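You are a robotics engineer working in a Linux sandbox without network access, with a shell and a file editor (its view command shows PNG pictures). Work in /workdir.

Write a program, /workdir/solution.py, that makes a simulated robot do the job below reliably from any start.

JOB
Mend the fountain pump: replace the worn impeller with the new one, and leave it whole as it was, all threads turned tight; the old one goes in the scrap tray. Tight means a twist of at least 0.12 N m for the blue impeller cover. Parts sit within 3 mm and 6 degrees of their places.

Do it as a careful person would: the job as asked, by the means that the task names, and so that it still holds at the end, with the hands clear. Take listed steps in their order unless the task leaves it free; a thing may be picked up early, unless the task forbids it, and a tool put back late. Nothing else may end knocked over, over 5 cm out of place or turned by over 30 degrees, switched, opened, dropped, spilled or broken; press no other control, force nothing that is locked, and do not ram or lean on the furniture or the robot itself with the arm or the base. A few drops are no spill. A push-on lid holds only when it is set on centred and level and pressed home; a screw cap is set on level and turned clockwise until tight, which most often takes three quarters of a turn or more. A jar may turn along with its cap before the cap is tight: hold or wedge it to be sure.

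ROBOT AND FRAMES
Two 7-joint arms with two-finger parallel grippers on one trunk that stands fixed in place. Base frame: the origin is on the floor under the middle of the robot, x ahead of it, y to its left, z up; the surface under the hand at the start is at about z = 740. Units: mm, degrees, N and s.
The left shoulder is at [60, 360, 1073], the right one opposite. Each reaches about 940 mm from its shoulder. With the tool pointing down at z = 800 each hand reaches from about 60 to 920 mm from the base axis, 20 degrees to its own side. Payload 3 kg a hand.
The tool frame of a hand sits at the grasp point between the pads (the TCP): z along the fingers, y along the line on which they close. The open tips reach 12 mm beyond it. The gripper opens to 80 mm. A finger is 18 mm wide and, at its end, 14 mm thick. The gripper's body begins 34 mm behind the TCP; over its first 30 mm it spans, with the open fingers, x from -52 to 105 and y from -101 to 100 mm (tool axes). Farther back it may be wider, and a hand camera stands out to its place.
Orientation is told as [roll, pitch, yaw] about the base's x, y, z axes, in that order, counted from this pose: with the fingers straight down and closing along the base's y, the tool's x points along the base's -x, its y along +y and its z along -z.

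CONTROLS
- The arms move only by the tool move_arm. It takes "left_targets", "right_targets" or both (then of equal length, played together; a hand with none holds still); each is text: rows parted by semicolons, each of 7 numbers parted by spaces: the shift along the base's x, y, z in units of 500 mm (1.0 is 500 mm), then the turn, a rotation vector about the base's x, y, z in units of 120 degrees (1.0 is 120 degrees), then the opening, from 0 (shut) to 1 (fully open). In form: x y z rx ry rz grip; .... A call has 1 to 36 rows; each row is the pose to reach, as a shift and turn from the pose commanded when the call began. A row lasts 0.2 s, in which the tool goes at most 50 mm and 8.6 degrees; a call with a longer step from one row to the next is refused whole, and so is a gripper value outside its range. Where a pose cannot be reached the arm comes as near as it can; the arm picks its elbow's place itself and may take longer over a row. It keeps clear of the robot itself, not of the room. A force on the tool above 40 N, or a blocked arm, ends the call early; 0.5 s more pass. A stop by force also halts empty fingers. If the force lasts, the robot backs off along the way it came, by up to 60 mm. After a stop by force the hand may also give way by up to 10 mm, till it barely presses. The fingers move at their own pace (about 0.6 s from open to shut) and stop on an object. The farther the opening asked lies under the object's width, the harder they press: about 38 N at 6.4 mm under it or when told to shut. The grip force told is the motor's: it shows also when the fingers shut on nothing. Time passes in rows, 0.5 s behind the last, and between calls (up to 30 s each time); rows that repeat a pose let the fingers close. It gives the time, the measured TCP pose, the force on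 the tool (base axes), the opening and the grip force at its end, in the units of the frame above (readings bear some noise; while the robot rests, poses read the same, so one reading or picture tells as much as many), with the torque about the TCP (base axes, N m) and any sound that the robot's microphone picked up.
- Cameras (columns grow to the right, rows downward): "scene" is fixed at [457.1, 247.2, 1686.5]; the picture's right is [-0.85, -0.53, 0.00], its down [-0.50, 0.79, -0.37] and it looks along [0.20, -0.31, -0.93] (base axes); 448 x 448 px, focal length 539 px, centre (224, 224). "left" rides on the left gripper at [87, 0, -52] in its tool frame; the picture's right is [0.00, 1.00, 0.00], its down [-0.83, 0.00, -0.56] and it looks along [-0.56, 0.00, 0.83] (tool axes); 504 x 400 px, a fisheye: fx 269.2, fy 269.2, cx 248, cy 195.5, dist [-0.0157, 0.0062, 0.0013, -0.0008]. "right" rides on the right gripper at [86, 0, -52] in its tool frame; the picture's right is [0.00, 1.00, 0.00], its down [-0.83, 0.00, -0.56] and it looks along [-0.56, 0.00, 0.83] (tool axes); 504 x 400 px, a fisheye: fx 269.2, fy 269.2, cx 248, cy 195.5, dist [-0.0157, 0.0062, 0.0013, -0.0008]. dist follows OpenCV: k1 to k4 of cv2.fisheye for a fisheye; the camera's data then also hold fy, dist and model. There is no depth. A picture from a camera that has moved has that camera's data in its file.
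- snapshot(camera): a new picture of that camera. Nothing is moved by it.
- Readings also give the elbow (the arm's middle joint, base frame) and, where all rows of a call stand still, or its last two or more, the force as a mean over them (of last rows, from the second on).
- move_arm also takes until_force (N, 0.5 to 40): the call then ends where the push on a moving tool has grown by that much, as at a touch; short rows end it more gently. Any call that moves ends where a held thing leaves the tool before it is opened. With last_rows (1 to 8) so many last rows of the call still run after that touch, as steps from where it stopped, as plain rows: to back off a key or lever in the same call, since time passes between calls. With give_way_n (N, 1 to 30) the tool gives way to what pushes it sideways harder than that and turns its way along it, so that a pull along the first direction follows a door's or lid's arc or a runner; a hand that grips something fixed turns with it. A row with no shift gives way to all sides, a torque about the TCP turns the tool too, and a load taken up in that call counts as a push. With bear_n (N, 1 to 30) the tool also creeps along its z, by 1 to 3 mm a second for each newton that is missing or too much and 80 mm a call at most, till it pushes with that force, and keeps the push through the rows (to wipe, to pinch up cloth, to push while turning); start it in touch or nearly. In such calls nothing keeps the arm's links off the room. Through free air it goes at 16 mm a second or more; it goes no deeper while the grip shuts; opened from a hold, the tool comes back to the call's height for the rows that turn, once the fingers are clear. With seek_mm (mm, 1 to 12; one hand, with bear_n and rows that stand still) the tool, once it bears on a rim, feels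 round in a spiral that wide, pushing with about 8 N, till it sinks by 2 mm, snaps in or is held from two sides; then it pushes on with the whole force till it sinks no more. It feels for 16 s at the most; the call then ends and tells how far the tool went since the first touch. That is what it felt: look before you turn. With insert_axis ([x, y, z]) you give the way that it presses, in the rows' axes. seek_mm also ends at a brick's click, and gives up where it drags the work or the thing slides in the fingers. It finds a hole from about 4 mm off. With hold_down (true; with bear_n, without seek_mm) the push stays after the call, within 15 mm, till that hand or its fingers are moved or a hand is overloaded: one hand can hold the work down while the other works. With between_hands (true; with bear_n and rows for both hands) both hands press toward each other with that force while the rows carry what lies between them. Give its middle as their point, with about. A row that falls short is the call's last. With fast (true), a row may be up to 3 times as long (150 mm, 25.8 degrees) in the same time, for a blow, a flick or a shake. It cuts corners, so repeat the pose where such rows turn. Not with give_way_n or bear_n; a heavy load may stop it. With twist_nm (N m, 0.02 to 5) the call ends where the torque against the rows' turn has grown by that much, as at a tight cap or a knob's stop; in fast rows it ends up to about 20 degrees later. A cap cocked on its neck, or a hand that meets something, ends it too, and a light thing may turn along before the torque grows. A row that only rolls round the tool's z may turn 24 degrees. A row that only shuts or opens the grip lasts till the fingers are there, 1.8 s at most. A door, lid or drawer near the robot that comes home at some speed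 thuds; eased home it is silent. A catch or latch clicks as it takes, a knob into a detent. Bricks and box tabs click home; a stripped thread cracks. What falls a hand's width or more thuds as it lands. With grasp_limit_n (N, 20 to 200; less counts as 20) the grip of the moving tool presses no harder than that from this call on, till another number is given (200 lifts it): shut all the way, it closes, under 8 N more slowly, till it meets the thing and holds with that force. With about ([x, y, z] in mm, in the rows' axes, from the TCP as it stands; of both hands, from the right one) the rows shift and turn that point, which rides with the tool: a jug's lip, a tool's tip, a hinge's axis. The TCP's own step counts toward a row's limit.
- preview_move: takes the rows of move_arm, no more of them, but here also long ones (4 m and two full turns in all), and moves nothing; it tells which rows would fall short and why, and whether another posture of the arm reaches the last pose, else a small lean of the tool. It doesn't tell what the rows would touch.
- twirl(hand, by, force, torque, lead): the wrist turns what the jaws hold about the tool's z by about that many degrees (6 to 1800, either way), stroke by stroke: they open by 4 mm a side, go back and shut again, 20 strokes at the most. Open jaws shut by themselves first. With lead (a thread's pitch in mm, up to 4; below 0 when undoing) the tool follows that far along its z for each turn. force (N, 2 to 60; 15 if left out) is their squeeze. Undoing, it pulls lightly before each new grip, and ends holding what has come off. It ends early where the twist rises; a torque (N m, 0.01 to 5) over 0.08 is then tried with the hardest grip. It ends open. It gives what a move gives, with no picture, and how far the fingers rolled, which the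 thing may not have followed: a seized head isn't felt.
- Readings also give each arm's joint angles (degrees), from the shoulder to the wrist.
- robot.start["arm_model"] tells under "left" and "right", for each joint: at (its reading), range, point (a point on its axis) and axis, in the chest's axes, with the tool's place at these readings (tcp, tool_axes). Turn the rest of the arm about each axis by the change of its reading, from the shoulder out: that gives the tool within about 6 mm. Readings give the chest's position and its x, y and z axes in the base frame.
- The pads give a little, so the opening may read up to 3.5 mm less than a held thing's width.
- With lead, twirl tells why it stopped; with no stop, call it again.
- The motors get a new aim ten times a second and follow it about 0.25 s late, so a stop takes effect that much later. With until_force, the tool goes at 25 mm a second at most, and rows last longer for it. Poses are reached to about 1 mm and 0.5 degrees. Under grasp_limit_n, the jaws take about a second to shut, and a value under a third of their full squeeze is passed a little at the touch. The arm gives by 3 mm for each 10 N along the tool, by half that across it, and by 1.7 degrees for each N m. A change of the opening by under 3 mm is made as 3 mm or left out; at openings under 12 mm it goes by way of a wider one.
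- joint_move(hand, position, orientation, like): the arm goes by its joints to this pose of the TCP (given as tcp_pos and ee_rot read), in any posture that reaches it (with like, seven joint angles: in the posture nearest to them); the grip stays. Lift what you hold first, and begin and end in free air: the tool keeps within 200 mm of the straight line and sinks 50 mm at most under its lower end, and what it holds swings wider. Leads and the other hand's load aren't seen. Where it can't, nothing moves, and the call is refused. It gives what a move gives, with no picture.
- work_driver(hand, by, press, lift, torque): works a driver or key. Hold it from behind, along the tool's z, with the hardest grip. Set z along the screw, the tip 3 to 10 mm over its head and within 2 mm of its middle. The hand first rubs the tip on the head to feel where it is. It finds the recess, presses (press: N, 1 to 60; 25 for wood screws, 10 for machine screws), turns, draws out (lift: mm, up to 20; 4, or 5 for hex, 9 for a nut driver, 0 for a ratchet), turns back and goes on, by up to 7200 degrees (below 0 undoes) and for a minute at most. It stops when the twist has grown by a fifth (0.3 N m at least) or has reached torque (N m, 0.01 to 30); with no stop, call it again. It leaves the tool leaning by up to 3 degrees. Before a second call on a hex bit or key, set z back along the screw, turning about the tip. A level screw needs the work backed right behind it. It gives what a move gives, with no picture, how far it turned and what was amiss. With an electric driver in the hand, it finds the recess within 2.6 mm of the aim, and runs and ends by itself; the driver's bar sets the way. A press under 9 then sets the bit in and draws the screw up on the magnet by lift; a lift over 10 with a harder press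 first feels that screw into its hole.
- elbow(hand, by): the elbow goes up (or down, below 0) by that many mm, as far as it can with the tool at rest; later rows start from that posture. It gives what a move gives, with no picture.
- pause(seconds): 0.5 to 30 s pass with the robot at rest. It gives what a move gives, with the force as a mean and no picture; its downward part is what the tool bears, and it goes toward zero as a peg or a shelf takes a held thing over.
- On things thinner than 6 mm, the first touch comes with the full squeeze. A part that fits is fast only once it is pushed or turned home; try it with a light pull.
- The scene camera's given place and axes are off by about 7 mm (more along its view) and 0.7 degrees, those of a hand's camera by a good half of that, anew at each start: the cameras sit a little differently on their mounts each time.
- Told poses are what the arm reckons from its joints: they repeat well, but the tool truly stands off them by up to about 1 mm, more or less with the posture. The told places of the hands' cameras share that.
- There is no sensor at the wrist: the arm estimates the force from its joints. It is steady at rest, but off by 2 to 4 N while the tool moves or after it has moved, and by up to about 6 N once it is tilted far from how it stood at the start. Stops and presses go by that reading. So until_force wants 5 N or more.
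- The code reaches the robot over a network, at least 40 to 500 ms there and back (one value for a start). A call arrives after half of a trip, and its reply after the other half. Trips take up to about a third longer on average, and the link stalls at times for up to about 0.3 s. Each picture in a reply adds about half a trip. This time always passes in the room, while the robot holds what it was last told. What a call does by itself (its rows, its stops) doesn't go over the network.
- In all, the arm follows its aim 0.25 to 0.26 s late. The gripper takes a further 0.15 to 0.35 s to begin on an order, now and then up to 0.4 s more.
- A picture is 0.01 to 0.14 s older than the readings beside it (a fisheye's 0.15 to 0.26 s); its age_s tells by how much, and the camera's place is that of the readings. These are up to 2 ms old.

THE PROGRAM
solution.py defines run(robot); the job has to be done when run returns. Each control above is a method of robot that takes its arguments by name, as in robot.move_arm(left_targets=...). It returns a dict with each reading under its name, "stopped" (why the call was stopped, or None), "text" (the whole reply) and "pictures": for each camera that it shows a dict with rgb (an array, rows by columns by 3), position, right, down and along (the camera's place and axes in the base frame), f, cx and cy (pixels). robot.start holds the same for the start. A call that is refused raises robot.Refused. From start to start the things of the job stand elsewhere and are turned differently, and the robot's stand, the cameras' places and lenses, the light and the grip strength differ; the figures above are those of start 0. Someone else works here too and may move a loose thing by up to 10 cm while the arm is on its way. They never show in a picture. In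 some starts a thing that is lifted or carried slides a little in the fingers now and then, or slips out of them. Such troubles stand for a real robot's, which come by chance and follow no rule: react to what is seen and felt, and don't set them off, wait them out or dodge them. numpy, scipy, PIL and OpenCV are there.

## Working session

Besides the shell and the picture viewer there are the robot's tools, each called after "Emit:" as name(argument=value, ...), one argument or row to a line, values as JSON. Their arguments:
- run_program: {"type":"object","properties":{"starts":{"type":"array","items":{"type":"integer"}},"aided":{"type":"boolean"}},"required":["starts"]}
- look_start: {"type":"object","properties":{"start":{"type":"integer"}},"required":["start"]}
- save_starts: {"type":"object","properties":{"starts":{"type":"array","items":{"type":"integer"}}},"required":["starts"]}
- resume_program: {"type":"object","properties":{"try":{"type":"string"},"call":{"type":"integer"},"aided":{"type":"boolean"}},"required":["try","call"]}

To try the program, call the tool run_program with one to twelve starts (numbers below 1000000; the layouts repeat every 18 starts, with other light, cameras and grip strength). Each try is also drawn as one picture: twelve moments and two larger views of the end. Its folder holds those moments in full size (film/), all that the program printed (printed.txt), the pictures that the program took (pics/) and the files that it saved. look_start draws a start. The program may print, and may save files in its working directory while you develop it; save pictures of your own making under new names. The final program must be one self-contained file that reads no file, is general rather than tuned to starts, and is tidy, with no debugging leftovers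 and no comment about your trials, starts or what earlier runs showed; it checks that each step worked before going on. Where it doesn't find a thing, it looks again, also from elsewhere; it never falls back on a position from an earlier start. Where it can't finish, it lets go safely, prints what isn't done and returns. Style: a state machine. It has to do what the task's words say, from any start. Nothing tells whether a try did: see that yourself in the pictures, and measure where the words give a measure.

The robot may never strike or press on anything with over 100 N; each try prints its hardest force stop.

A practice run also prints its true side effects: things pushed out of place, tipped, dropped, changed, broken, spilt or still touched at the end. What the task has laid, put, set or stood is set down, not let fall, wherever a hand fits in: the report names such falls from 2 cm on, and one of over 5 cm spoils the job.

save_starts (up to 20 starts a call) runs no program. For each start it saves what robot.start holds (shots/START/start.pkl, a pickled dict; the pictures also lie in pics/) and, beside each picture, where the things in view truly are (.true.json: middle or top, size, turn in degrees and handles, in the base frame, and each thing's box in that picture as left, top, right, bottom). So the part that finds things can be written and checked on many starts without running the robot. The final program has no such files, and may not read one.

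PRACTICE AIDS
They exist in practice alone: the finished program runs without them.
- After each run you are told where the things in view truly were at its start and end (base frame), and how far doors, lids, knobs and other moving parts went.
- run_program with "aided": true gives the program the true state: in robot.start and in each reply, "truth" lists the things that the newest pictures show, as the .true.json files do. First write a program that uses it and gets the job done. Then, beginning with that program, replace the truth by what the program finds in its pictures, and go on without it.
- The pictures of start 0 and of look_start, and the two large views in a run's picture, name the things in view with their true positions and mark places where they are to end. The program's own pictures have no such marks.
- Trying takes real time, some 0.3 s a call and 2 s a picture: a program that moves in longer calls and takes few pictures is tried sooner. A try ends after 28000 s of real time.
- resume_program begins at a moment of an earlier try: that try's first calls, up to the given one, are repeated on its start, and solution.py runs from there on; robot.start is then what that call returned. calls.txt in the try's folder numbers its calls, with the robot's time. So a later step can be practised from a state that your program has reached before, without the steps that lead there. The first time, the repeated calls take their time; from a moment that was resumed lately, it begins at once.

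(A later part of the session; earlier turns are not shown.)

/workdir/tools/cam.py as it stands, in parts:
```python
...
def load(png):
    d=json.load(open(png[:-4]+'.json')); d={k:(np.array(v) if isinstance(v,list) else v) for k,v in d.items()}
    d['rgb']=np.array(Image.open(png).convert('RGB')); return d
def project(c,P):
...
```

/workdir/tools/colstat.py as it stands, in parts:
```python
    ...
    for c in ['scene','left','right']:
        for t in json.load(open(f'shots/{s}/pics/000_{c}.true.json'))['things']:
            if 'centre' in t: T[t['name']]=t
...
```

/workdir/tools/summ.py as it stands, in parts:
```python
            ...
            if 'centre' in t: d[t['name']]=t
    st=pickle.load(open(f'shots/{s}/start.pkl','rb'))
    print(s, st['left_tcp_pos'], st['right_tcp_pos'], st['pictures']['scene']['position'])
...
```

```bash
cd /workdir; cat > tools/fingerba.py <<'EOF'
import sys; sys.path.insert(0,'tools')
import pickle, numpy as np, cv2
from cam import project
from scipy.spatial.transform import Rotation as Rot
from scipy.optimize import least_squares
from scipy.ndimage import map_coordinates
np.set_printoptions(precision=2,suppress=True,linewidth=200)
cams=pickle.load(open('view/fcams.pkl','rb'))
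names='a1 zk a2 z2 a3 zt z5 a5 a6 z6 a7 xr xl'.split()
m0=np.array([28.5,-22,17,-5,15,11.5,-5,9,16.5,-21.5,11.5,9,9])
def edges(m):
    a1,zk,a2,z2,a3,zt,z5,a5,a6,z6,a7,xr,xl=m
    E=[((xr,a1,-32),(xr,a1,zk),.1,.8,6),((xr,a1,zk),(xl,a2,z2),.15,.85,12),((9,a3,z2),(9,a3,zt),.2,.85,10),((9,a3,zt),(9,0,zt),.4,.8,8),
       ((-9,0,z5),(-9,a5,z5),.2,.75,8),((-xl,a5,z5),(-xr,a6,z6),.2,.8,10),((-xr,a7,-30),(-xr,a7,-25),.1,.8,3)]
    return np.vstack([np.array(a)+np.linspace(t0,t1,n)[:,None]*(np.array(b)-np.array(a)) for a,b,t0,t1,n in E])
def res(V,P,q):
    out=[]
    R=Rot.from_rotvec(q[3:],degrees=True).as_matrix()
    for c in V:
        A=P+[0,c['w']/2,0]; A=np.vstack([A,A*[1,-1,1]])
        uv=project(c,(A-c['position']-q[:3])@R+c['position'])
        out.append(map_coordinates(c['D'],[uv[:,1]*2+.5,uv[:,0]*2+.5],order=1,mode='nearest'))
    return np.concatenate(out)
def one(V,P,q0=None,rs=.4):
    q=np.zeros(6) if q0 is None else q0
    for f in (3,.5): q=least_squares(lambda q:np.r_[res(V,P,q),q[:3]/4*.5,q[3:]/rs*.5],q,loss='soft_l1',f_scale=f,diff_step=None,x_scale=[1,1,1,.5,.5,.5]).x
    return q
Q=np.array([one(V,edges(m0)) for V in cams])
def allres(z):
    m=z[:len(m0)]; P=edges(m); Q=z[len(m0):].reshape(-1,6)
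    return np.concatenate([res(V,P,q) for V,q in zip(cams,Q)]+[(Q[:,:3]/4).ravel(),(Q[:,3:]/.4).ravel(),(m-m0)/10])
z=least_squares(allres,np.r_[m0,Q.ravel()],loss='soft_l1',f_scale=.5,max_nfev=40).x
m=z[:len(m0)]; Q=z[len(m0):].reshape(-1,6); print(dict(zip(names,m.round(2))))
P=edges(m)
for V,q in zip(cams,Q):
    r=res(V,P,q); print(q,'rms %.2f'%np.sqrt(np.mean(r**2)),'single',one(V[:1],P)-q,'two',one(V[::3],P)-q)
print(Q.mean(0),Q.std(0))
r=np.array([res(V,P,q) for V,q in zip(cams,Q)]).reshape(16,4,2,-1); print(r.mean((0,2)).round(1))
EOF
time python3 tools/fingerba.py
```

```text
{'a1': np.float64(24.25), 'zk': np.float64(-24.89), 'a2': np.float64(13.2), 'z2': np.float64(-5.49), 'a3': np.float64(13.68), 'zt': np.float64(6.28), 'z5': np.float64(-7.89), 'a5': np.float64(6.48), 'a6': np.float64(12.93), 'z6': np.float64(-17.22), 'a7': np.float64(11.46), 'xr': np.float64(11.26), 'xl': np.float64(8.83)}
[-1.64 -1.12 -1.5   0.   -3.66  0.49] rms 1.10 single [-1.39  0.58 -4.4   0.1   2.55  0.2 ] two [ 0.08  0.04 -0.94  0.01  0.46  0.03]
[ 2.   -1.55 -6.02 -0.13 -1.76 -0.06] rms 0.90 single [ 0.03  1.6  -0.21  0.36  0.15  0.62] two [ 0.1   1.16 -0.52  0.32  0.27  0.5 ]
[ 5.42 -0.53 -9.26 -0.29 -0.81 -0.11] rms 0.98 single [-5.19  0.51  7.3   0.14  0.26  0.08] two [ 0.22  0.75 -0.56  0.23  0.22  0.29]
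[ 4.48 -1.19 -1.16  0.4  -2.09  1.1 ] rms 1.17 single [-0.65  0.94 -2.99  0.08  1.63  0.27] two [-0.57 -1.3  -3.29 -0.38  1.76 -0.56]
[-4.85 -0.26  4.03 -0.1  -0.46  1.07] rms 1.01 single [ 0.2  -1.17 -0.12 -0.4   0.01 -0.55] two [ 0.03 -0.63 -2.01 -0.16  1.03 -0.3 ]
[-0.62  0.54  0.23 -0.63 -2.31 -0.29] rms 1.04 single [ 0.01 -0.22 -0.48  0.02  0.23 -0.06] two [ 0.33  0.05 -0.29  0.1   0.04  0.03]
[-2.64 -0.26  4.24 -0.79 -0.5  -1.43] rms 1.10 single [ 0.42  0.75 -0.16  0.33 -0.07  0.46] two [ 0.23  1.26 -0.92  0.31  0.45  0.64]
[-0.56  0.19 -2.22 -0.04 -2.8   0.37] rms 1.08 single [-0.58 -0.47 -2.55 -0.25  1.39 -0.27] two [ 0.02 -0.22 -0.21 -0.1   0.13 -0.08]
[-3.26 -0.68  1.07  0.01 -0.38  0.35] rms 0.92 single [ 0.22  0.78  0.03  0.11 -0.09  0.27] two [ 0.23  0.66 -0.42  0.24  0.19  0.27]
[-2.4   0.42  0.25 -0.33 -1.18 -0.45] rms 1.46 single [ 0.07 -0.01 -0.33 -0.12  0.23  0.03] two [ 0.38  0.51 -0.08  0.09 -0.03  0.25]
[-1.59 -0.36 -0.01 -0.24 -3.17  0.07] rms 0.98 single [-0.23  0.09 -1.53  0.04  0.81  0.01] two [ 0.12  0.23 -1.03  0.13  0.52  0.08]
[-1.56  0.09  0.35 -0.18 -0.66 -0.16] rms 1.15 single [ 0.3   0.06 -0.22 -0.06 -0.04  0.05] two [ 0.44  0.18 -0.18  0.02 -0.04  0.09]
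[ 1.21  1.77 -5.97 -0.48 -1.43 -0.9 ] rms 0.88 single [-0.32 -1.67 -1.65 -0.26  0.86 -0.61] two [-0.13 -0.76 -0.94 -0.21  0.52 -0.3 ]
[10.22 -2.72 -3.18  0.1  -3.17  0.63] rms 0.86 single [-9.19  2.6   3.12 -0.35  3.25  0.1 ] two [-9.49  1.43  2.49  0.66  2.53 -0.01]
[-3.07  3.42  1.39 -0.23 -0.75 -0.24] rms 0.83 single [ 0.01 -3.12 -1.25 -0.71  0.67 -1.26] two [ 0.   -0.66 -1.53 -0.28  0.82 -0.27]
[-3.06  0.01  1.48  0.27 -0.23  0.03] rms 1.05 single [-0.14  0.03 -0.39  0.1   0.28 -0.03] two [ 0.27 -0.03 -0.36  0.13  0.15 -0.04]
[-0.12 -0.14 -1.02 -0.17 -1.58  0.03] [3.82 1.33 3.53 0.3  1.11 0.64]
[[ 0.4  0.4  0.3  0.4  0.4  0.4  0.4  0.4  0.3  0.3  0.3  0.3  0.3  0.2  0.2  0.2  0.2  0.5  0.2  0.3  0.3  0.3  0.4  0.4  0.4  0.5  0.5  0.7 -0.8 -0.4 -0.1 -0.   0.1  0.2  0.2  0.2  0.2  0.1 -0.
  -0.1 -0.2 -0.3 -0.3 -0.3 -0.2 -0.2 -0.2 -0.2 -0.1 -0.1 -0.   0.1  0.2  0.3 -1.1  0.3  1.5]
 [-0.4 -0.3 -0.3 -0.3 -0.3 -0.2 -0.2 -0.2 -0.2 -0.3 -0.3 -0.3 -0.4 -0.3 -0.4 -0.3 -0.4  0.1 -0.4 -0.4 -0.4 -0.3 -0.3 -0.3 -0.2 -0.2 -0.1 -0.  -0.5 -0.1  0.   0.   0.1  0.1  0.2  0.2  0.3  0.2  0.1
  -0.  -0.1 -0.1 -0.1 -0.1  0.3  0.2  0.1  0.1  0.1  0.1  0.1  0.2  0.2  0.3 -1.   0.3  1.5]
 [-1.4 -1.4 -1.3 -1.3 -1.3 -1.3 -0.9 -1.  -1.  -1.  -1.  -1.  -1.  -1.1 -1.1 -1.  -1.  -0.2 -1.3 -1.3 -1.3 -1.2 -1.2 -1.2 -1.1 -1.1 -1.1 -0.9 -0.2  0.   0.1  0.1  0.1  0.2  0.2  0.2  0.3  0.1  0.
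   0.   0.   0.   0.1  0.   0.5  0.4  0.4  0.4  0.3  0.3  0.3  0.3  0.3  0.4 -0.4  1.4  2.7]
 [ 1.3  1.2  1.3  1.3  1.3  1.3  1.1  1.1  1.   1.   1.   0.9  0.9  0.8  0.8  0.8  0.7  0.9  1.   0.9  0.9  0.9  0.9  1.   1.   1.1  1.1  1.2 -0.8 -0.3 -0.   0.   0.1  0.1  0.1  0.2  0.   0.  -0.
   0.   0.1  0.1  0.1  0.1 -0.3 -0.3 -0.4 -0.5 -0.7 -0.9 -1.  -1.  -1.2 -1.4 -2.4 -1.4 -1.1]]
real	0m18.521s
user	0m24.454s
sys	0m0.198s
```

```bash
cd /workdir; cat > tools/fingerba.py <<'EOF'
import sys; sys.path.insert(0,'tools')
import pickle, numpy as np, cv2
from cam import project
from scipy.spatial.transform import Rotation as Rot
from scipy.optimize import least_squares
from scipy.ndimage import map_coordinates
np.set_printoptions(precision=2,suppress=True,linewidth=200)
cams=pickle.load(open('view/fcams.pkl','rb'))
names='a1 zk a2 z2 a3 zt z5 a5 a6 z6 xr xl'.split()
m0=np.array([27,-25,15,-8,14,7,-8,8,15.5,-24,10,9])
def edges(m):
    a1,zk,a2,z2,a3,zt,z5,a5,a6,z6,xr,xl=m
    E=[((xr,a1,-34),(xr,a1,zk),.1,.8,6),((xr,a1,zk),(xl,a2,z2),.15,.8,12),((9,a3,z2),(9,a3,zt),.25,.85,10),((9,a3,zt),(9,0,zt),.4,.8,8),
       ((-9,0,z5),(-9,a5,z5),.2,.75,8),((-xl,a5,z5),(-xr,a6,z6),.2,.75,10)]
    return np.vstack([np.array(a)+np.linspace(t0,t1,n)[:,None]*(np.array(b)-np.array(a)) for a,b,t0,t1,n in E])
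def res(V,P,q):
    out=[]
    R=Rot.from_rotvec(q[3:6],degrees=True).as_matrix()
    for c,dw in zip(V,np.r_[0,q[6:]]):
        A=P+[0,(c['w']+dw)/2,0]; A=np.vstack([A,A*[1,-1,1]])
        uv=project(c,(A-c['position']-q[:3])@R+c['position'])
        out.append(map_coordinates(c['D'],[uv[:,1]*2+.5,uv[:,0]*2+.5],order=1,mode='nearest'))
    return np.concatenate(out)
sig=np.array([4,4,4,.4,.4,.4,1,1,1])
def one(V,P,k=1.):
    best=None
    for x0 in (-6,0,6):
      for z0 in (-6,0,6):
        q=np.zeros(9); q[0]=x0; q[2]=z0
        for f in (3,.5): o=least_squares(lambda q:np.r_[res(V,P,q),q/sig*k],q,loss='soft_l1',f_scale=f); q=o.x
        if best is None or o.cost<best.cost: best=o
    return best.x
Q=np.array([one(V,edges(m0),2) for V in cams])
def allres(z):
    m=z[:len(m0)]; P=edges(m); Q=z[len(m0):].reshape(-1,9)
    r=np.concatenate([res(V,P,q) for V,q in zip(cams,Q)]); r=np.sign(r)*np.sqrt(2*.25*(np.sqrt(1+(r/.5)**2)-1))
    return np.r_[r,(Q/sig).ravel()*.7,(m-m0)/10]
z=least_squares(allres,np.r_[m0,Q.ravel()],max_nfev=40).x
m=z[:len(m0)]; Q=z[len(m0):].reshape(-1,9); print(dict(zip(names,m.round(2).tolist())))
P=edges(m)
for V,q in zip(cams,Q):
    r=res(V,P,q); print(q,'rms %.2f'%np.sqrt(np.mean(r**2)),'single',(one(V[:1],P)-q)[:6])
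print(Q.mean(0),Q.std(0))
r=np.array([res(V,P,q) for V,q in zip(cams,Q)]).reshape(16,4,2,-1); print(r.mean((0,2))[:,::2].round(1))
EOF
time python3 tools/fingerba.py
```

```text
{'a1': 25.39, 'zk': -24.61, 'a2': 15.51, 'z2': -7.61, 'a3': 14.41, 'zt': 6.89, 'z5': -7.8, 'a5': 7.2, 'a6': 15.01, 'z6': -19.91, 'xr': 11.36, 'xl': 9.32}
[-0.71 -1.33 -3.32 -0.05 -2.87  0.41 -0.04  0.14 -1.98] rms 0.37 single [-0.62 -0.12 -1.77 -0.06  1.02 -0.07]
[ 4.3  -1.24 -5.26 -0.07 -2.61  0.09  0.12  0.25 -1.88] rms 0.46 single [-1.2   1.03 -2.3   0.24  1.46  0.37]
[ 7.99  0.48 -7.32  0.04 -2.22  0.29  0.15  0.32 -1.93] rms 0.34 single [-0.29 -0.63 -1.04 -0.22  0.52 -0.25]
[ 7.06 -2.12 -0.4   0.02 -2.96  0.72  0.42  0.46 -1.66] rms 0.80 single [-0.48  0.17 -0.7   0.03  0.45 -0.04]
[-2.81 -0.45  4.28 -0.01 -1.01  0.98  0.25  0.04 -1.97] rms 0.72 single [ 0.39  0.08  2.59 -0.22 -1.48 -0.04]
[ 1.34  1.1   0.96 -0.52 -3.06 -0.06 -0.07  0.02 -1.91] rms 0.69 single [-0.7  -0.97 -2.07 -0.18  1.19 -0.36]
[-0.42  2.08  6.26 -0.08 -1.98 -0.33  0.01  0.14 -2.05] rms 0.37 single [-0.01 -0.52 -0.67 -0.11  0.29 -0.21]
[ 1.43  0.3  -1.27 -0.05 -3.66  0.43  0.06  0.33 -1.75] rms 0.75 single [-0.63 -0.28 -2.26 -0.15  1.25 -0.23]
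[-0.92 -0.37  3.88  0.09 -2.31  0.52 -0.02 -0.02 -2.09] rms 0.45 single [-0.12  0.18 -0.98 -0.1   0.5  -0.02]
[ 0.13  1.46  2.74 -0.2  -3.01  0.02  0.21  0.28 -1.81] rms 0.77 single [-0.41 -0.25 -0.92 -0.1   0.65 -0.13]
[-0.24 -0.4  -0.68 -0.24 -3.05  0.05 -0.07  0.1  -2.05] rms 0.36 single [-0.47  0.09 -1.99  0.01  1.07  0.02]
[ 0.57  0.75  1.91 -0.16 -1.88  0.14  0.02 -0.05 -2.14] rms 0.74 single [ 0.34  1.53  0.62  0.4  -0.49  0.59]
[ 3.87  2.43 -2.79 -0.27 -3.49 -0.66 -0.03  0.19 -1.86] rms 0.42 single [-0.57  1.11 -2.16  0.36  1.14  0.45]
[12.71 -2.9  -0.67  0.01 -4.76  0.58 -0.06  0.21 -1.61] rms 0.66 single [-0.71 -0.32 -3.3  -0.01  1.69 -0.2 ]
[-0.89  3.55  3.55 -0.17 -2.32 -0.22 -0.16 -0.06 -2.1 ] rms 0.35 single [-0.57  0.12 -2.49  0.06  1.44  0.07]
[-0.72  0.66  4.01  0.5  -2.    0.3   0.08  0.04 -1.99] rms 0.63 single [-0.21  1.02 -0.1   0.2   0.11  0.34]
[ 2.04  0.25  0.37 -0.07 -2.7   0.2   0.05  0.15 -1.92] [4.01 1.64 3.66 0.21 0.84 0.4  0.14 0.15 0.15]
[[-0.2 -0.2 -0.1  0.  -0.   0.   0.   0.1  0.1 -0.1  0.1  0.1  0.3  0.5 -0.7 -0.1  0.1  0.2  0.4  0.1 -0.1 -0.3  0.2  0.3  0.3  0.5  0.8]
 [-0.1 -0.1 -0.   0.   0.   0.   0.  -0.   0.  -0.1  0.   0.1  0.2  0.3 -0.6 -0.   0.1  0.1  0.4  0.1 -0.1 -0.1  0.1  0.1  0.1  0.2  0.3]
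 [-0.  -0.1  0.   0.  -0.1 -0.  -0.  -0.  -0.1 -0.3 -0.2 -0.1 -0.   0.1 -0.5  0.   0.1  0.1  0.3  0.   0.   0.1 -0.2 -0.2 -0.2 -0.2  0. ]
 [ 0.2  0.1  0.2  0.1  0.   0.   0.  -0.  -0.  -0.2 -0.3 -0.3 -0.2 -0.  -0.4 -0.   0.1  0.1  0.1  0.   0.   0.1  0.7  0.6  0.3  0.2 -0.1]]
real	0m47.882s
user	0m56.020s
sys	0m0.309s
```

```bash
cd /workdir
cat > src/1_shapes.py <<'EOF'
"""Mend the fountain pump: swap the worn impeller for the new one.

The pump is carried to a clear place on the bench. There the right hand holds its body while the
left hand takes off cage, cover and worn impeller, and fits the new impeller, cover and cage.
The pump then goes back to where it stood, and the worn impeller into the scrap tray.
Things are found by fitting their outlines to the pictures of the hand cameras.

Lengths are in mm, angles in degrees, forces in N and torques in N m.
"""
from functools import lru_cache
from itertools import product
from typing import NamedTuple

import cv2
import numpy as np
from scipy.ndimage import map_coordinates
from scipy.optimize import least_squares
from scipy.spatial import ConvexHull
from scipy.spatial.transform import Rotation

BENCH = 740.0
UP = np.array([0.0, 0.0, 1.0])


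# ---------------------------------------------------------------- geometry

def turned(yaw, tilt=0.0):
    """Axes tilted about their y, then turned about the vertical."""
    cy, sy = np.cos(np.radians(yaw)), np.sin(np.radians(yaw))
    ct, st = np.cos(np.radians(tilt)), np.sin(np.radians(tilt))
    return np.array([[cy * ct, -sy, cy * st], [sy * ct, cy, sy * st], [-st, 0.0, ct]])


def heading(vector):
    return np.degrees(np.arctan2(vector[1], vector[0]))


def wrapped(angle):
    return (angle + 180) % 360 - 180


def apart(a, b):
    """Distance between two places, seen from above."""
    return np.hypot(a[0] - b[0], a[1] - b[1])


def along_ring(corners, spacing):
    """Points along a closed polygon."""
    sides = zip(corners, np.roll(corners, -1, axis=0))
    return np.vstack([np.linspace(a, b, int(np.linalg.norm(b - a) / spacing) + 1, endpoint=False)
                      for a, b in sides])


def cylinder(radius, low, high, x=0.0):
    angles = np.radians(np.arange(0, 360, 15))
    ring = np.c_[x + radius * np.cos(angles), radius * np.sin(angles)]
    return np.vstack([np.c_[ring, np.full(len(ring), z)] for z in (low, high)])


def box(xs, ys, zs, bevel=0.0):
    corners = np.array(list(product(xs, ys, zs)), float)
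    if not bevel:
        return corners
    inward = np.sign(corners.mean(axis=0) - corners) * bevel
    return np.vstack([corners + inward * mask for mask in 1 - np.eye(3)])


class Shape:
    """A solid made of convex pieces, each given by its corners."""

    def __init__(self, *pieces):
        self.pieces = [np.array(piece, float) for piece in pieces]
        hulls = [ConvexHull(piece) for piece in self.pieces]
        self.planes = [np.unique(hull.equations.round(4), axis=0) for hull in hulls]
        edges = np.vstack([along_ring(hull.points[face], 8) for hull in hulls for face in hull.simplices])
        self.points = edges[np.unique((edges / 7).round(), axis=0, return_index=True)[1]]
        corners = np.vstack(self.pieces)
        self.middle = (corners.min(axis=0) + corners.max(axis=0)) / 2
        self.radius = np.linalg.norm(corners - self.middle, axis=1).max()

    def distance(self, points):
        """How near these points come to the solid; below zero where they are inside."""
        points = points[np.linalg.norm(points - self.middle, axis=1) < self.radius + 40]
        if not len(points):
            return 40.0
        return min((points @ planes[:, :3].T + planes[:, 3]).max(axis=1).min() for planes in self.planes)


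class Body(NamedTuple):
    """A shape at a place."""
    shape: Shape
    origin: np.ndarray
    axes: np.ndarray

    def to_world(self, points):
        return points @ self.axes.T + self.origin

    def to_local(self, points):
        return (points - self.origin) @ self.axes

    def gap(self, other):
        """Free space between two bodies, told up to 40 mm."""
        if np.linalg.norm(self.to_world(self.shape.middle) - other.to_world(other.shape.middle)) \
                > self.shape.radius + other.shape.radius + 40:
            return 40.0
        return min(40.0, self.shape.distance(self.to_local(other.to_world(other.shape.points))),
                   other.shape.distance(other.to_local(self.to_world(self.shape.points))))


# ---------------------------------------------------------------- the things and the hand

IMPELLER = Shape(cylinder(9.5, 0, 34), cylinder(15, 34, 37), cylinder(12, 37, 44), cylinder(6.3, 44, 66))
COVER = Shape(cylinder(24, 0, 24))
CAGE = Shape(cylinder(29, 0, 42))
PUMP_BODY = (box((-34.5, 69.5), (-29, 29), (3, 58), bevel=3), cylinder(19, 58, 72),
             cylinder(8.5, 58, 88, x=55), box((69, 78.5), (-5, 5), (14, 24)))
TRAY = Shape(box((-64, 64), (-49, 49), (0, 4)),
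             *(box((s * 64, s * 70), (-55, 55), (0, 34)) for s in (-1, 1)),
             *(box((-70, 70), (s * 49, s * 55), (0, 34)) for s in (-1, 1)))
LEAFLET = Shape(*([(x + dx, y + dy, z) for x, z in ((0, 0), (135, 265)) for dx in (0, 3) for dy in (0, 140)]
                  for y in (-210, -70, 70)))


def finger_pieces(opening):
    """Both fingers in the tool frame: tip, slanted link and root."""
    tip = box((-9, 9), (0, 14.4), (-7.8, 7))
    link = np.vstack([box((-9, 9), (7.5, 15.5), (-7.8,)), box((-11, 11), (17, 25.5), (-24.5,))])
    root = box((-11, 11), (11, 25.5), (-40, -24.5))
    return [(piece + (0, opening / 2, 0)) * (1, side, 1) for piece in (tip, link, root) for side in (-1, 1)]


@lru_cache(maxsize=None)
def finger_shape(opening):
    return Shape(*finger_pieces(opening))


@lru_cache(maxsize=None)
def hand_shape(opening):
    """All that must stay clear of the room: fingers, housing, camera and wrist."""
    tips = [box((-9, 9), (side * opening / 2, side * (opening / 2 + 14)), (0, 12)) for side in (-1, 1)]
    return Shape(*finger_pieces(opening), *tips, box((-32, 32), (-101, 101), (-105, -34)),
                 box((-52, 0), (-40, 40), (-105, -45)), box((0, 105), (-35, 35), (-105, -34)),
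                 cylinder(55, -260, -105))
EOF
cat > src/2_vision.py <<'EOF'


# ---------------------------------------------------------------- vision

class View:
    """One picture of a hand camera. Colours are told apart by how they differ from the bench's wood."""

    def __init__(self, picture, fingers, mount_error):
        self.picture = picture
        self.fingers = fingers
        self.eye = np.array(picture['position']) + fingers.axes @ mount_error
        self.axes = np.column_stack([picture[name] for name in ('right', 'down', 'along')])
        self.centre = np.array([picture['cx'], picture['cy']])
        self.focal = np.array([picture['f'], picture.get('fy', picture['f'])])
        self.size = picture['rgb'].shape[:2]
        pixels = np.dstack(np.meshgrid(np.arange(self.size[1]), np.arange(self.size[0])))
        rays = self.rays(pixels)
        in_tool = rays @ fingers.axes
        housing = in_tool[..., 2] < -0.36 * in_tool[..., 0]
        self.blind = housing | (rays @ self.axes[:, 2] < 0.53)
        spots = self.hit(pixels, BENCH)
        self.on_bench = ((rays[..., 2] < -0.05) & (spots[..., 0] > 270) & (spots[..., 0] < 1100)
                         & (abs(spots[..., 1]) < 560))
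        self.colours = self.sort_colours()
        self.fields = {}

    def sort_colours(self):
        """For each colour a picture that is above zero where that colour is seen."""
        logs = np.log(cv2.GaussianBlur(self.picture['rgb'].astype(np.float32), (0, 0), 0.7) + 1)
        red, blue = logs[..., 0] - logs[..., 1], logs[..., 2] - logs[..., 1]
        usable = self.on_bench & ~self.blind & ~self.painted([self.fingers], 15)
        warmth = red - blue
        counts, levels = np.histogram(warmth[usable], bins=80, range=(0.0, 0.8))
        counts = np.convolve(counts, [1, 2, 3, 2, 1], 'same')
        warmest_peak = np.flatnonzero(counts >= 0.4 * counts.max())[-1]
        wood = usable & (abs(warmth - levels[warmest_peak] + 0.02) < 0.07)
        if not wood.any():
            wood = ~self.blind
        red, blue = red - np.median(red[wood]), blue - np.median(blue[wood])
        self.brightness = np.exp(logs[..., 1] - np.median(logs[..., 1][wood]))
        greyness, redness = 3.1 * blue - 2.1 * red, 3.1 * red + 2.1 * blue
        return {'grey': greyness - 0.35, 'blue': greyness - 2.0, 'red': redness - 1.2,
                'ochre': np.minimum(-greyness - 0.6, 0.6 - redness)}

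    def bent(self, angle):
        """The lens's factor on a ray's angle from its axis."""
        return np.polyval([*self.picture['dist'][::-1], 1], np.minimum(angle, 1.4) ** 2)

    def project(self, points):
        local = (points - self.eye) @ self.axes
        off_axis = np.hypot(local[..., 0], local[..., 1]) + 1e-9
        angle = np.arctan2(off_axis, local[..., 2])
        return self.centre + self.focal * local[..., :2] * (angle * self.bent(angle) / off_axis)[..., None]

    def rays(self, pixels):
        flat = (np.asarray(pixels) - self.centre) / self.focal
        radius = np.linalg.norm(flat, axis=-1, keepdims=True) + 1e-9
        angle = radius / self.bent(radius / self.bent(radius))
        return np.concatenate([flat / radius * np.sin(angle), np.cos(angle)], axis=-1) @ self.axes.T

    def hit(self, pixels, height):
        rays = self.rays(pixels)
        return self.eye + rays * (height - self.eye[2]) / np.minimum(rays[..., 2:], -1e-3)

    def rims(self, body):
        """The outline of each piece of a body, as points in the room."""
        for piece in body.shape.pieces:
            corners = body.to_world(piece)
            rays = corners - self.eye
            distance = np.linalg.norm(rays.mean(axis=0))
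            ahead = rays.mean(axis=0) / distance
            if (rays @ self.axes[:, 2]).max() > 0 and ahead @ self.axes[:, 2] > -0.3:
                across = np.linalg.svd(ahead[None])[2][1:].T
                flat = rays @ across / np.maximum(rays @ ahead, 5)[:, None]
                hull = cv2.convexHull(flat.astype(np.float32), returnPoints=False).ravel()
                yield along_ring(corners[hull], distance / 90)

    def painted(self, bodies, grow=0):
        """The pixels that these bodies cover, grown or shrunk by so many pixels."""
        mask = np.zeros(self.size, np.uint8)
        for body in bodies:
            for rim in self.rims(body):
                cv2.fillPoly(mask, [np.round(self.project(rim) * 16).astype(np.int32)], 1, shift=4)
        if grow:
            kernel = cv2.getStructuringElement(cv2.MORPH_ELLIPSE, (2 * abs(grow) + 1,) * 2)
            mask = (cv2.dilate if grow > 0 else cv2.erode)(mask, kernel)
        return mask > 0

    def field(self, colour):
        """Signed distance in pixels to the edge of a colour's patches, at twice the resolution."""
        if colour not in self.fields:
            mask = (cv2.resize(self.colours[colour], None, fx=2, fy=2) > 0).astype(np.uint8)
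            mask = cv2.morphologyEx(mask, cv2.MORPH_OPEN, np.ones((5, 5), np.uint8))
            mask = cv2.morphologyEx(mask, cv2.MORPH_CLOSE, np.ones((5, 5), np.uint8))
            for outline in cv2.findContours(mask, cv2.RETR_LIST, cv2.CHAIN_APPROX_SIMPLE)[0]:
                if cv2.contourArea(outline) < 400:
                    cv2.drawContours(mask, [outline], 0, 1, cv2.FILLED)
            inside, outside = (cv2.distanceTransform(m, cv2.DIST_L2, 5) for m in (mask, 1 - mask))
            signed = np.where(mask > 0, 0.5 - inside, np.minimum(outside, 999) - 0.5) / 2
            self.fields[colour] = cv2.GaussianBlur(signed.astype(np.float32), (0, 0), 1)
        return self.fields[colour]


class Sight:
    """A view searched for one colour, less the parts that other known things cover."""

    def __init__(self, view, colour, covered=()):
        self.view = view
        self.field = view.field(colour)
        self.hidden = view.blind | view.painted(covered, 5)

    def misfit(self, points):
        column, row = self.view.project(points).T
        return map_coordinates(self.field, [2 * row + 0.5, 2 * column + 0.5], order=1, mode='nearest')

    def outline(self, body):
        """The points of a body's outline that can be seen, and which share of it they are."""
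        points = np.vstack([np.empty((0, 3)), *self.view.rims(body)])
        column, row = np.round(self.view.project(points)).astype(int).T
        framed = (row > 1) & (row < self.view.size[0] - 2) & (column > 1) & (column < self.view.size[1] - 2)
        row, column = row * framed, column * framed
        outer = ~(self.view.painted([body], -2)[row, column] & framed)
        seen = outer & framed & ~self.hidden[row, column]
        return points[seen], seen.sum() / max(outer.sum(), 1)

    def patches(self, shape, anywhere=False):
        """Places where a patch of the colour has about the size of this shape."""
        mask = (self.field[::2, ::2] < 0) & ~self.hidden & (self.view.on_bench | anywhere)
        _, _, stats, middles = cv2.connectedComponentsWithStats(mask.astype(np.uint8))
        for area, middle in sorted(zip(stats[1:, cv2.CC_STAT_AREA], middles[1:]), key=lambda p: -p[0])[:6]:
            place = self.view.hit(middle, BENCH + 0.8 * shape.middle[2])
            pixels_per_mm = self.view.focal[0] / np.linalg.norm(place - self.view.eye)
            if 0.15 < area / (shape.radius * pixels_per_mm) ** 2 < 6:
                yield place


class Match(NamedTuple):
    """A fitted body. Its quality is the share of its outline that lies on an edge in the pictures."""
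    body: Body
    values: np.ndarray
    quality: float
    seen: float

    @property
    def good(self):
        return self.quality > 0.6 and self.seen > 0.3


def fit(sights, place, guess, slack, scales=(8, 3, 1)):
    """Vary the values of place(values) -> Body, each by about its slack, till its outline fits."""
    guess = values = np.array(guess, float)
    for scale in scales:
        body = place(values)
        outlines = [body.to_local(sight.outline(body)[0]) for sight in sights]

        def misfits(trial):
            moved = place(trial)
            return np.concatenate([sight.misfit(moved.to_world(outline))
                                   for sight, outline in zip(sights, outlines)] + [(trial - guess) / slack])
        step = least_squares(lambda change: misfits(values + change), np.zeros(len(values)),
                             loss='cauchy', f_scale=scale, x_scale=5, ftol=1e-3, max_nfev=25)
        values = values + step.x
    body = place(values)
    outlines, shares = zip(*(sight.outline(body) for sight in sights))
    errors = np.concatenate([sight.misfit(outline) for sight, outline in zip(sights, outlines)])
    return Match(body, values, np.exp(-(errors / 2) ** 2).sum() / (len(errors) + 3), max(shares))


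def resting(shape, tilt):
    """How a shape rests on the bench at this tilt: (x, y, heading) -> Body."""
    lift = -(np.vstack(shape.pieces) @ turned(0, tilt).T)[:, 2].min()
    return lambda values: Body(shape, np.array([values[0], values[1], BENCH + lift]), turned(values[2], tilt))
EOF
cat > tools/t_survey.py <<'EOF'
import sys,pickle,json,time
exec(open('src/1_shapes.py').read()+open('src/2_vision.py').read())
np.set_printoptions(precision=1,suppress=True,linewidth=200)
R0=np.diag([-1.,1.,-1.])
def fingers(r,h): return Body(finger_shape(round(r[h+'_grip_width'])),np.array(r[h+'_tcp_pos']),Rotation.from_euler('xyz',r[h+'_ee_rot'],degrees=True).as_matrix()@R0)
def calib(view):
    f=view.fingers; s=Sight(view,'grey')
    ms=[fit([s],lambda v:f._replace(origin=f.origin-f.axes@v),(x,0,z),8) for x,z in ((0,0),(7,0),(-7,0),(0,7),(0,-7))]
    return max(ms,key=lambda m:m.quality)
def draw(view,bodies,k=2):
    im=cv2.resize(view.picture['rgb'],None,fx=k,fy=k,interpolation=cv2.INTER_CUBIC)
    im[cv2.resize(view.blind.astype(np.uint8),None,fx=k,fy=k)>0]//=2
    s=Sight(view,'grey')
    for b in bodies:
        for u,v in view.project(s.outline(b)[0]): cv2.circle(im,(int(u*k+k/2),int(v*k+k/2)),1,(0,255,0),-1)
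    return im[::-1,::-1]
if __name__=='__main__':
    cal={}; ims=[]
    for s in range(8):
        L=pickle.load(open(f'runs/017_start{s}/fingers.pkl','rb'))
        for k in (0,4):
            out=[]
            for h,r,c in L[k:k+3]:
                t=time.time(); v=View(c,fingers(r,h),np.zeros(3)); t1=time.time(); m=calib(v); out.append((m.values,round(m.quality,2)))
                if r[h+'_grip_width']>70:
                    cal[s,h]=m.values
                    if s in(2,6): ims.append(draw(v,[m.body],3)[:520,100:1412])
            print(s,h,out,round(t1-t,2),round(time.time()-t1,2))
    pickle.dump(cal,open('view/cal.pkl','wb')); print(np.mean(list(cal.values()),0))
    cv2.imwrite('view/m1.png',np.vstack(ims[1:])[...,::-1])
EOF
python3 tools/t_survey.py
```

```text
0 left [(array([-2.9, -2.3, -7.8]), np.float32(0.73)), (array([-3. , -2.1, -7.7]), np.float32(0.71)), (array([-3. , -2. , -7.6]), np.float32(0.72))] 0.05 0.15
0 right [(array([ 1.8, -1.4, -9.2]), np.float32(0.69)), (array([ 1.8, -1.4, -9.2]), np.float32(0.66)), (array([ 2.1, -1.4, -9.5]), np.float32(0.7))] 0.05 0.13
1 left [(array([  6.2,  -0.2, -11.1]), np.float32(0.76)), (array([  5.9,  -0.2, -10.8]), np.float32(0.75)), (array([  5.8,  -0.1, -10.8]), np.float32(0.77))] 0.05 0.17
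1 right [(array([ 4.4, -3.6, -5.1]), np.float32(0.64)), (array([ 4.6, -3.5, -5.1]), np.float32(0.69)), (array([ 4.1, -3.5, -4.7]), np.float32(0.69))] 0.05 0.15
2 left [(array([-4.4, -2.1,  3.4]), np.float32(0.65)), (array([-4.5, -2.1,  3.6]), np.float32(0.72)), (array([-4.3, -1.9,  3.5]), np.float32(0.74))] 0.04 0.14
2 right [(array([-0.8,  1.4, -4. ]), np.float32(0.67)), (array([-0.5,  1.5, -4.1]), np.float32(0.72)), (array([-0.9,  1.5, -3.7]), np.float32(0.79))] 0.05 0.13
3 left [(array([-1.7,  2.7,  3.1]), np.float32(0.76)), (array([-1.6,  2.7,  3. ]), np.float32(0.77)), (array([-2. ,  2.6,  3.4]), np.float32(0.84))] 0.05 0.14
3 right [(array([-1.4, -0.4, -7. ]), np.float32(0.65)), (array([-1.1, -0.4, -7.4]), np.float32(0.68)), (array([-1.2, -0.4, -7.2]), np.float32(0.72))] 0.05 0.12
4 left [(array([-2.4, -1.4,  0.3]), np.float32(0.79)), (array([-2.4, -1.3,  0.3]), np.float32(0.77)), (array([-2.4, -1.4,  0.4]), np.float32(0.77))] 0.04 0.13
4 right [(array([-2.1,  1.5, -1.7]), np.float32(0.66)), (array([-1.8,  1.5, -2.2]), np.float32(0.7)), (array([-2. ,  1.4, -1.9]), np.float32(0.71))] 0.05 0.14
5 left [(array([-2.2, -0.4, -5.8]), np.float32(0.79)), (array([-2.4, -0.4, -5.5]), np.float32(0.78)), (array([-2.1, -0.3, -5.7]), np.float32(0.8))] 0.05 0.14
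5 right [(array([-0.8,  0.6, -1.1]), np.float32(0.7)), (array([-0.6,  0.5, -1.3]), np.float32(0.73)), (array([-0.9,  0.6, -0.9]), np.float32(0.78))] 0.04 0.13
6 left [(array([ 1.4,  3.9, -8.9]), np.float32(0.73)), (array([ 1. ,  3.7, -8.3]), np.float32(0.73)), (array([ 0.7,  3.6, -8.3]), np.float32(0.75))] 0.04 0.12
6 right [(array([ 9.4, -4.2, -9.3]), np.float32(0.69)), (array([ 9.1, -4. , -8.8]), np.float32(0.69)), (array([ 9.6, -4. , -9.5]), np.float32(0.71))] 0.05 0.13
7 left [(array([-2.3,  4. , -0. ]), np.float32(0.79)), (array([-2.4,  4. , -0.1]), np.float32(0.82)), (array([-2.4,  4. , -0. ]), np.float32(0.86))] 0.05 0.13
7 right [(array([-2.3, -0.1,  1.2]), np.float32(0.67)), (array([-2.2, -0.2,  1.1]), np.float32(0.72)), (array([-1.9, -0.1,  0.8]), np.float32(0.77))] 0.05 0.13
[-0.  -0.1 -3.9]
```

View /workdir/view/m1.png

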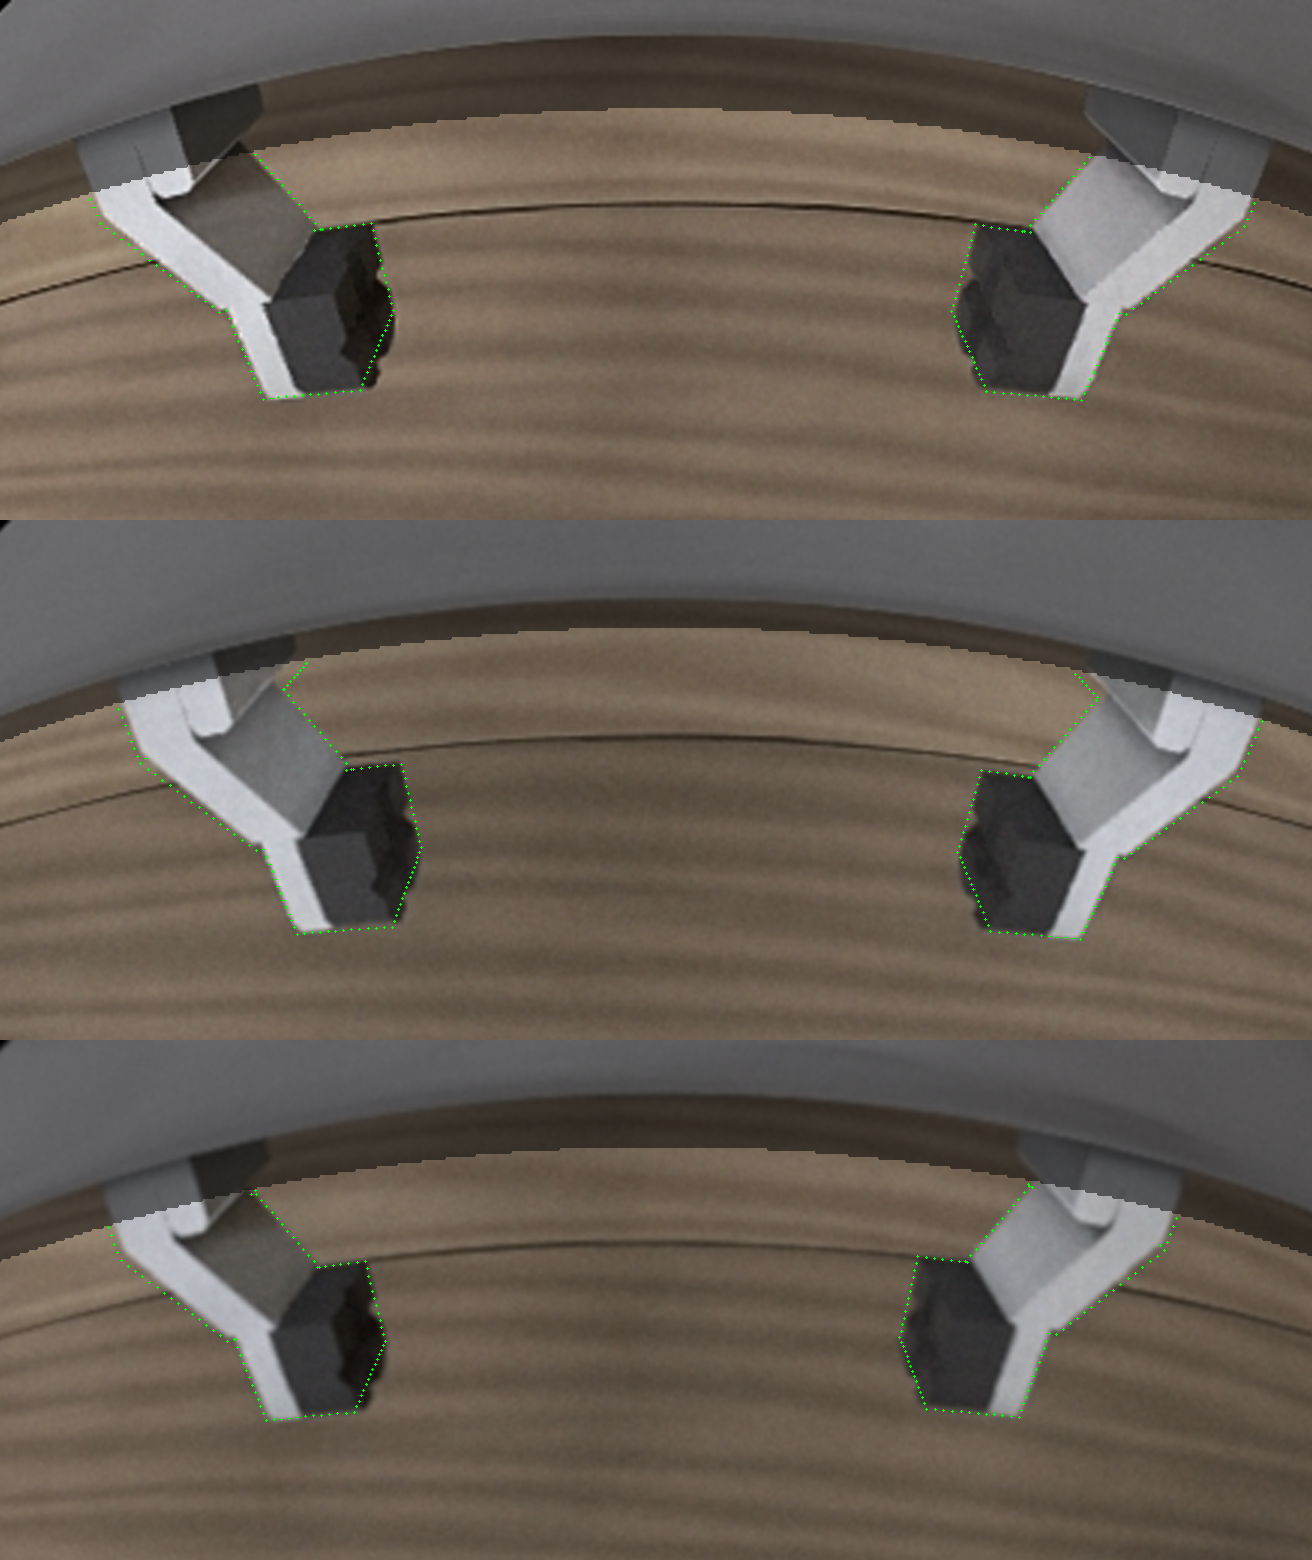

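```bash
cd /workdir; python3 - <<'EOF'
s=open('src/1_shapes.py').read()
s=s.replace("(0, 14.4), (-7.8, 7))","(0, 14.4), (-3.5, 11.3))").replace("(7.5, 15.5), (-7.8,))","(7.5, 15.5), (-3.5,))").replace("(17, 25.5), (-24.5,))","(17, 25.5), (-20.2,))").replace("(11, 25.5), (-40, -24.5))","(11, 25.5), (-40, -20.2))")
open('src/1_shapes.py','w').write(s)
EOF
python3 tools/t_survey.py | tail -1; cat > tools/t_find.py <<'EOF'
exec(open('tools/t_survey.py').read().split("if __name__")[0])
cal=pickle.load(open('view/cal.pkl','rb'))
PUMP=Shape(*PUMP_BODY,cylinder(29,58,100))
def find(views,shape,colour,known,heads,tilts=(0,),anywhere=False,scales=(8,3,1)):
    sights=[Sight(v,colour,[v.fingers,*known]) for v in views]
    ms=[fit(sights,resting(shape,t),(p[0],p[1],h),(100,100,200),scales) for s in sights for p in s.patches(shape,anywhere) for h in heads for t in tilts]
    ms=[m for m in ms if m.seen>.3]
    return max(ms,key=lambda m:m.quality) if ms else None
ims=[]
for s in range(18):
    st=pickle.load(open(f'shots/{s}/start.pkl','rb')); T={}
    for c in ['scene','left','right']:
        for t in json.load(open(f'shots/{s}/pics/000_{c}.true.json'))['things']:
            if 'centre' in t: T[t['name']]=t
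    V=[View(st['pictures'][h],fingers(st,h),cal.get((s,h),np.zeros(3))) for h in('left','right')]
    t0=time.time()
    L=find(V,LEAFLET,'grey',[],(0,),anywhere=True,scales=(40,15,5,2)); t1=time.time()
    P=find(V,PUMP,'grey',[L.body],range(0,360,60)); t2=time.time()
    R=find(V,TRAY,'red',[P.body],(0,60,120))
    I=find(V,IMPELLER,'grey',[L.body,P.body],(0,))
    def e(m,n,off=0):
        if m is None: return 'none'
        if n not in T: return f'{m.values} q{m.quality:.2f}'
        return f"{np.r_[m.body.to_world(np.array([off,0,0.]))[:2]-T[n]['centre'][:2],wrapped(m.values[2]-T[n]['yaw'])]} q{m.quality:.2f} s{m.seen:.1f}"
    print(s,'L',e(L,'leaflet',96.5),'P',e(P,'fountain pump',22),'T',e(R,'scrap tray'),'I',e(I,'new impeller'),'%.1f %.1f %.1f'%(t1-t0,t2-t1,time.time()-t2))
    if s in (0,3,12,15): ims+=[draw(v,[m.body for m in(L,P,R,I) if m])[60:560] for v in V]
cv2.imwrite('view/m1.png',np.vstack([np.hstack(ims[i:i+2]) for i in range(0,6,2)])[...,::-1])
EOF
python3 tools/t_find.py
```

```text
[ 0.  -0.1  0.3]
0 L [ 2.4  1.8 89.1] q0.71 s0.6 P [ -4.    3.5 -16.7] q0.38 s1.0 T [   4.7    0.5 -178.8] q0.52 s1.0 I [ 1.1  1.  92.8] q0.68 s1.0 0.2 0.8 0.6
1 L [893.  160.1 -12.5] q0.13 P [-4.4  2.8 -7.6] q0.43 s1.0 T [   2.     0.8 -177.4] q0.47 s1.0 I [  4.9   8.7 -10. ] q0.48 s0.8 0.1 1.0 0.3
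2 L [821.7 -32.    1.6] q0.59 P [ 1.8  0.2 -0.8] q0.55 s0.7 T [  1.2  -2.4 179.1] q0.48 s1.0 I [ 190.8 -160.9    7.2] q0.60 s0.5 0.2 0.5 0.3
3 L [790.7   5.    2.8] q0.57 P [-0.2 -0.1 -6.6] q0.47 s0.8 T [ -0.1  -4.1 179.9] q0.52 s1.0 I [ 1.8 -3.3 26. ] q0.50 s0.7 0.1 0.7 0.4
4 L [-5.5 56.  89.4] q0.33 s0.7 P [ 164.2 -321.4  -68.2] q0.53 s0.6 T [   5.1   -2.4 -179.8] q0.52 s1.0 I [  6.5  -3.7 112.4] q0.65 s0.4 0.1 0.9 0.4
5 L [ 902.9 -118.7    4.4] q0.08 P [ 138.   133.8 -119. ] q0.46 s0.6 T [   1.3   -1.1 -179.6] q0.51 s1.0 I [-1.3 -1.7 23.7] q0.68 s1.0 0.1 0.7 0.3
6 L [-4.9 -0.8 89.9] q0.76 s0.7 P [-2.6  0.2  1.6] q0.51 s1.0 T [   0.5   -0.4 -178.2] q0.45 s1.0 I [ -4.9  -0.6 -83.5] q0.64 s1.0 0.2 0.5 0.4
7 L [884.5 -45.4  -3.5] q0.90 P [-3.7 -5.6 -9.7] q0.43 s1.0 T [  -2.3   -0.2 -178.7] q0.51 s1.0 I [ -3.6  -2.  -83.5] q0.67 s1.0 0.1 0.8 0.4
8 L [850.2  42.6  -1. ] q0.71 P [ 0.6 -5.1 -2.6] q0.40 s1.0 T [  4.5  -1.3 179.4] q0.45 s1.0 I [  -1.8   -8.1 -150.3] q0.54 s1.0 0.1 0.8 0.3
9 L [801.9  35.1  -0.1] q0.63 P [3.1 1.8 6.6] q0.48 s1.0 T [  3.   -3.5 178.7] q0.51 s1.0 I [  3.1   0.1 131.9] q0.61 s1.0 0.1 0.5 0.3
10 L [773.9 130.5  -2.7] q0.67 P [-0.2 -0.1  1.5] q0.47 s1.0 T [   3.1    1.4 -179.7] q0.37 s1.0 I [  -1.    -1.  -142.3] q0.47 s1.0 0.1 0.7 0.4
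11 L [872.6  38.   -5.4] q0.80 P [ 7.7 -8.6  3.4] q0.40 s0.9 T [  -1.9   -5.8 -178.7] q0.45 s1.0 I [ -0.2  -8.7 -27.8] q0.50 s1.0 0.1 0.5 0.3
12 L [841.1  69.5   2. ] q0.06 P [  18.3    2.8 -175.5] q0.38 s0.6 T [   2.9   -5.5 -180. ] q0.45 s1.0 I [ 108.9 -256.   169.9] q0.24 s1.0 0.1 0.9 0.3
13 L [ 3.6  3.  89.4] q0.72 s0.7 P [216.  -92.4  85. ] q0.64 s0.3 T [  2.3   0.5 180. ] q0.42 s1.0 I [ 3.9 -7.9 51. ] q0.44 s1.0 0.1 1.0 0.3
14 L [858.4 107.  -17.7] q0.15 P [7.9 4.  1.7] q0.39 s0.5 T [  -3.5    2.6 -175.7] q0.35 s1.0 I [  6.7   8.7 -84.1] q0.37 s0.4 0.1 0.7 0.3
15 L [38.5 23.4 77.1] q0.09 s0.6 P [139.7 -84.  -71.5] q0.50 s0.5 T [   6.    -8.1 -179.7] q0.56 s1.0 I [12.5 -0.2 13.2] q0.49 s0.8 0.1 1.1 0.4
16 L [865.1  37.9   4.1] q0.75 P [-4.3  3.1  2.8] q0.39 s1.0 T [  3.6   2.6 179.3] q0.48 s1.0 I [235.8  30.3 165.5] q0.66 s0.4 0.2 0.5 0.3
17 L [874.9 104.   -0.4] q0.16 P [ 168.3 -151.8   65. ] q0.38 s1.0 T [   6.4   -0.5 -179.6] q0.63 s1.0 I [  -3.8   -0.5 -147.4] q0.57 s1.0 0.1 0.7 0.4
```

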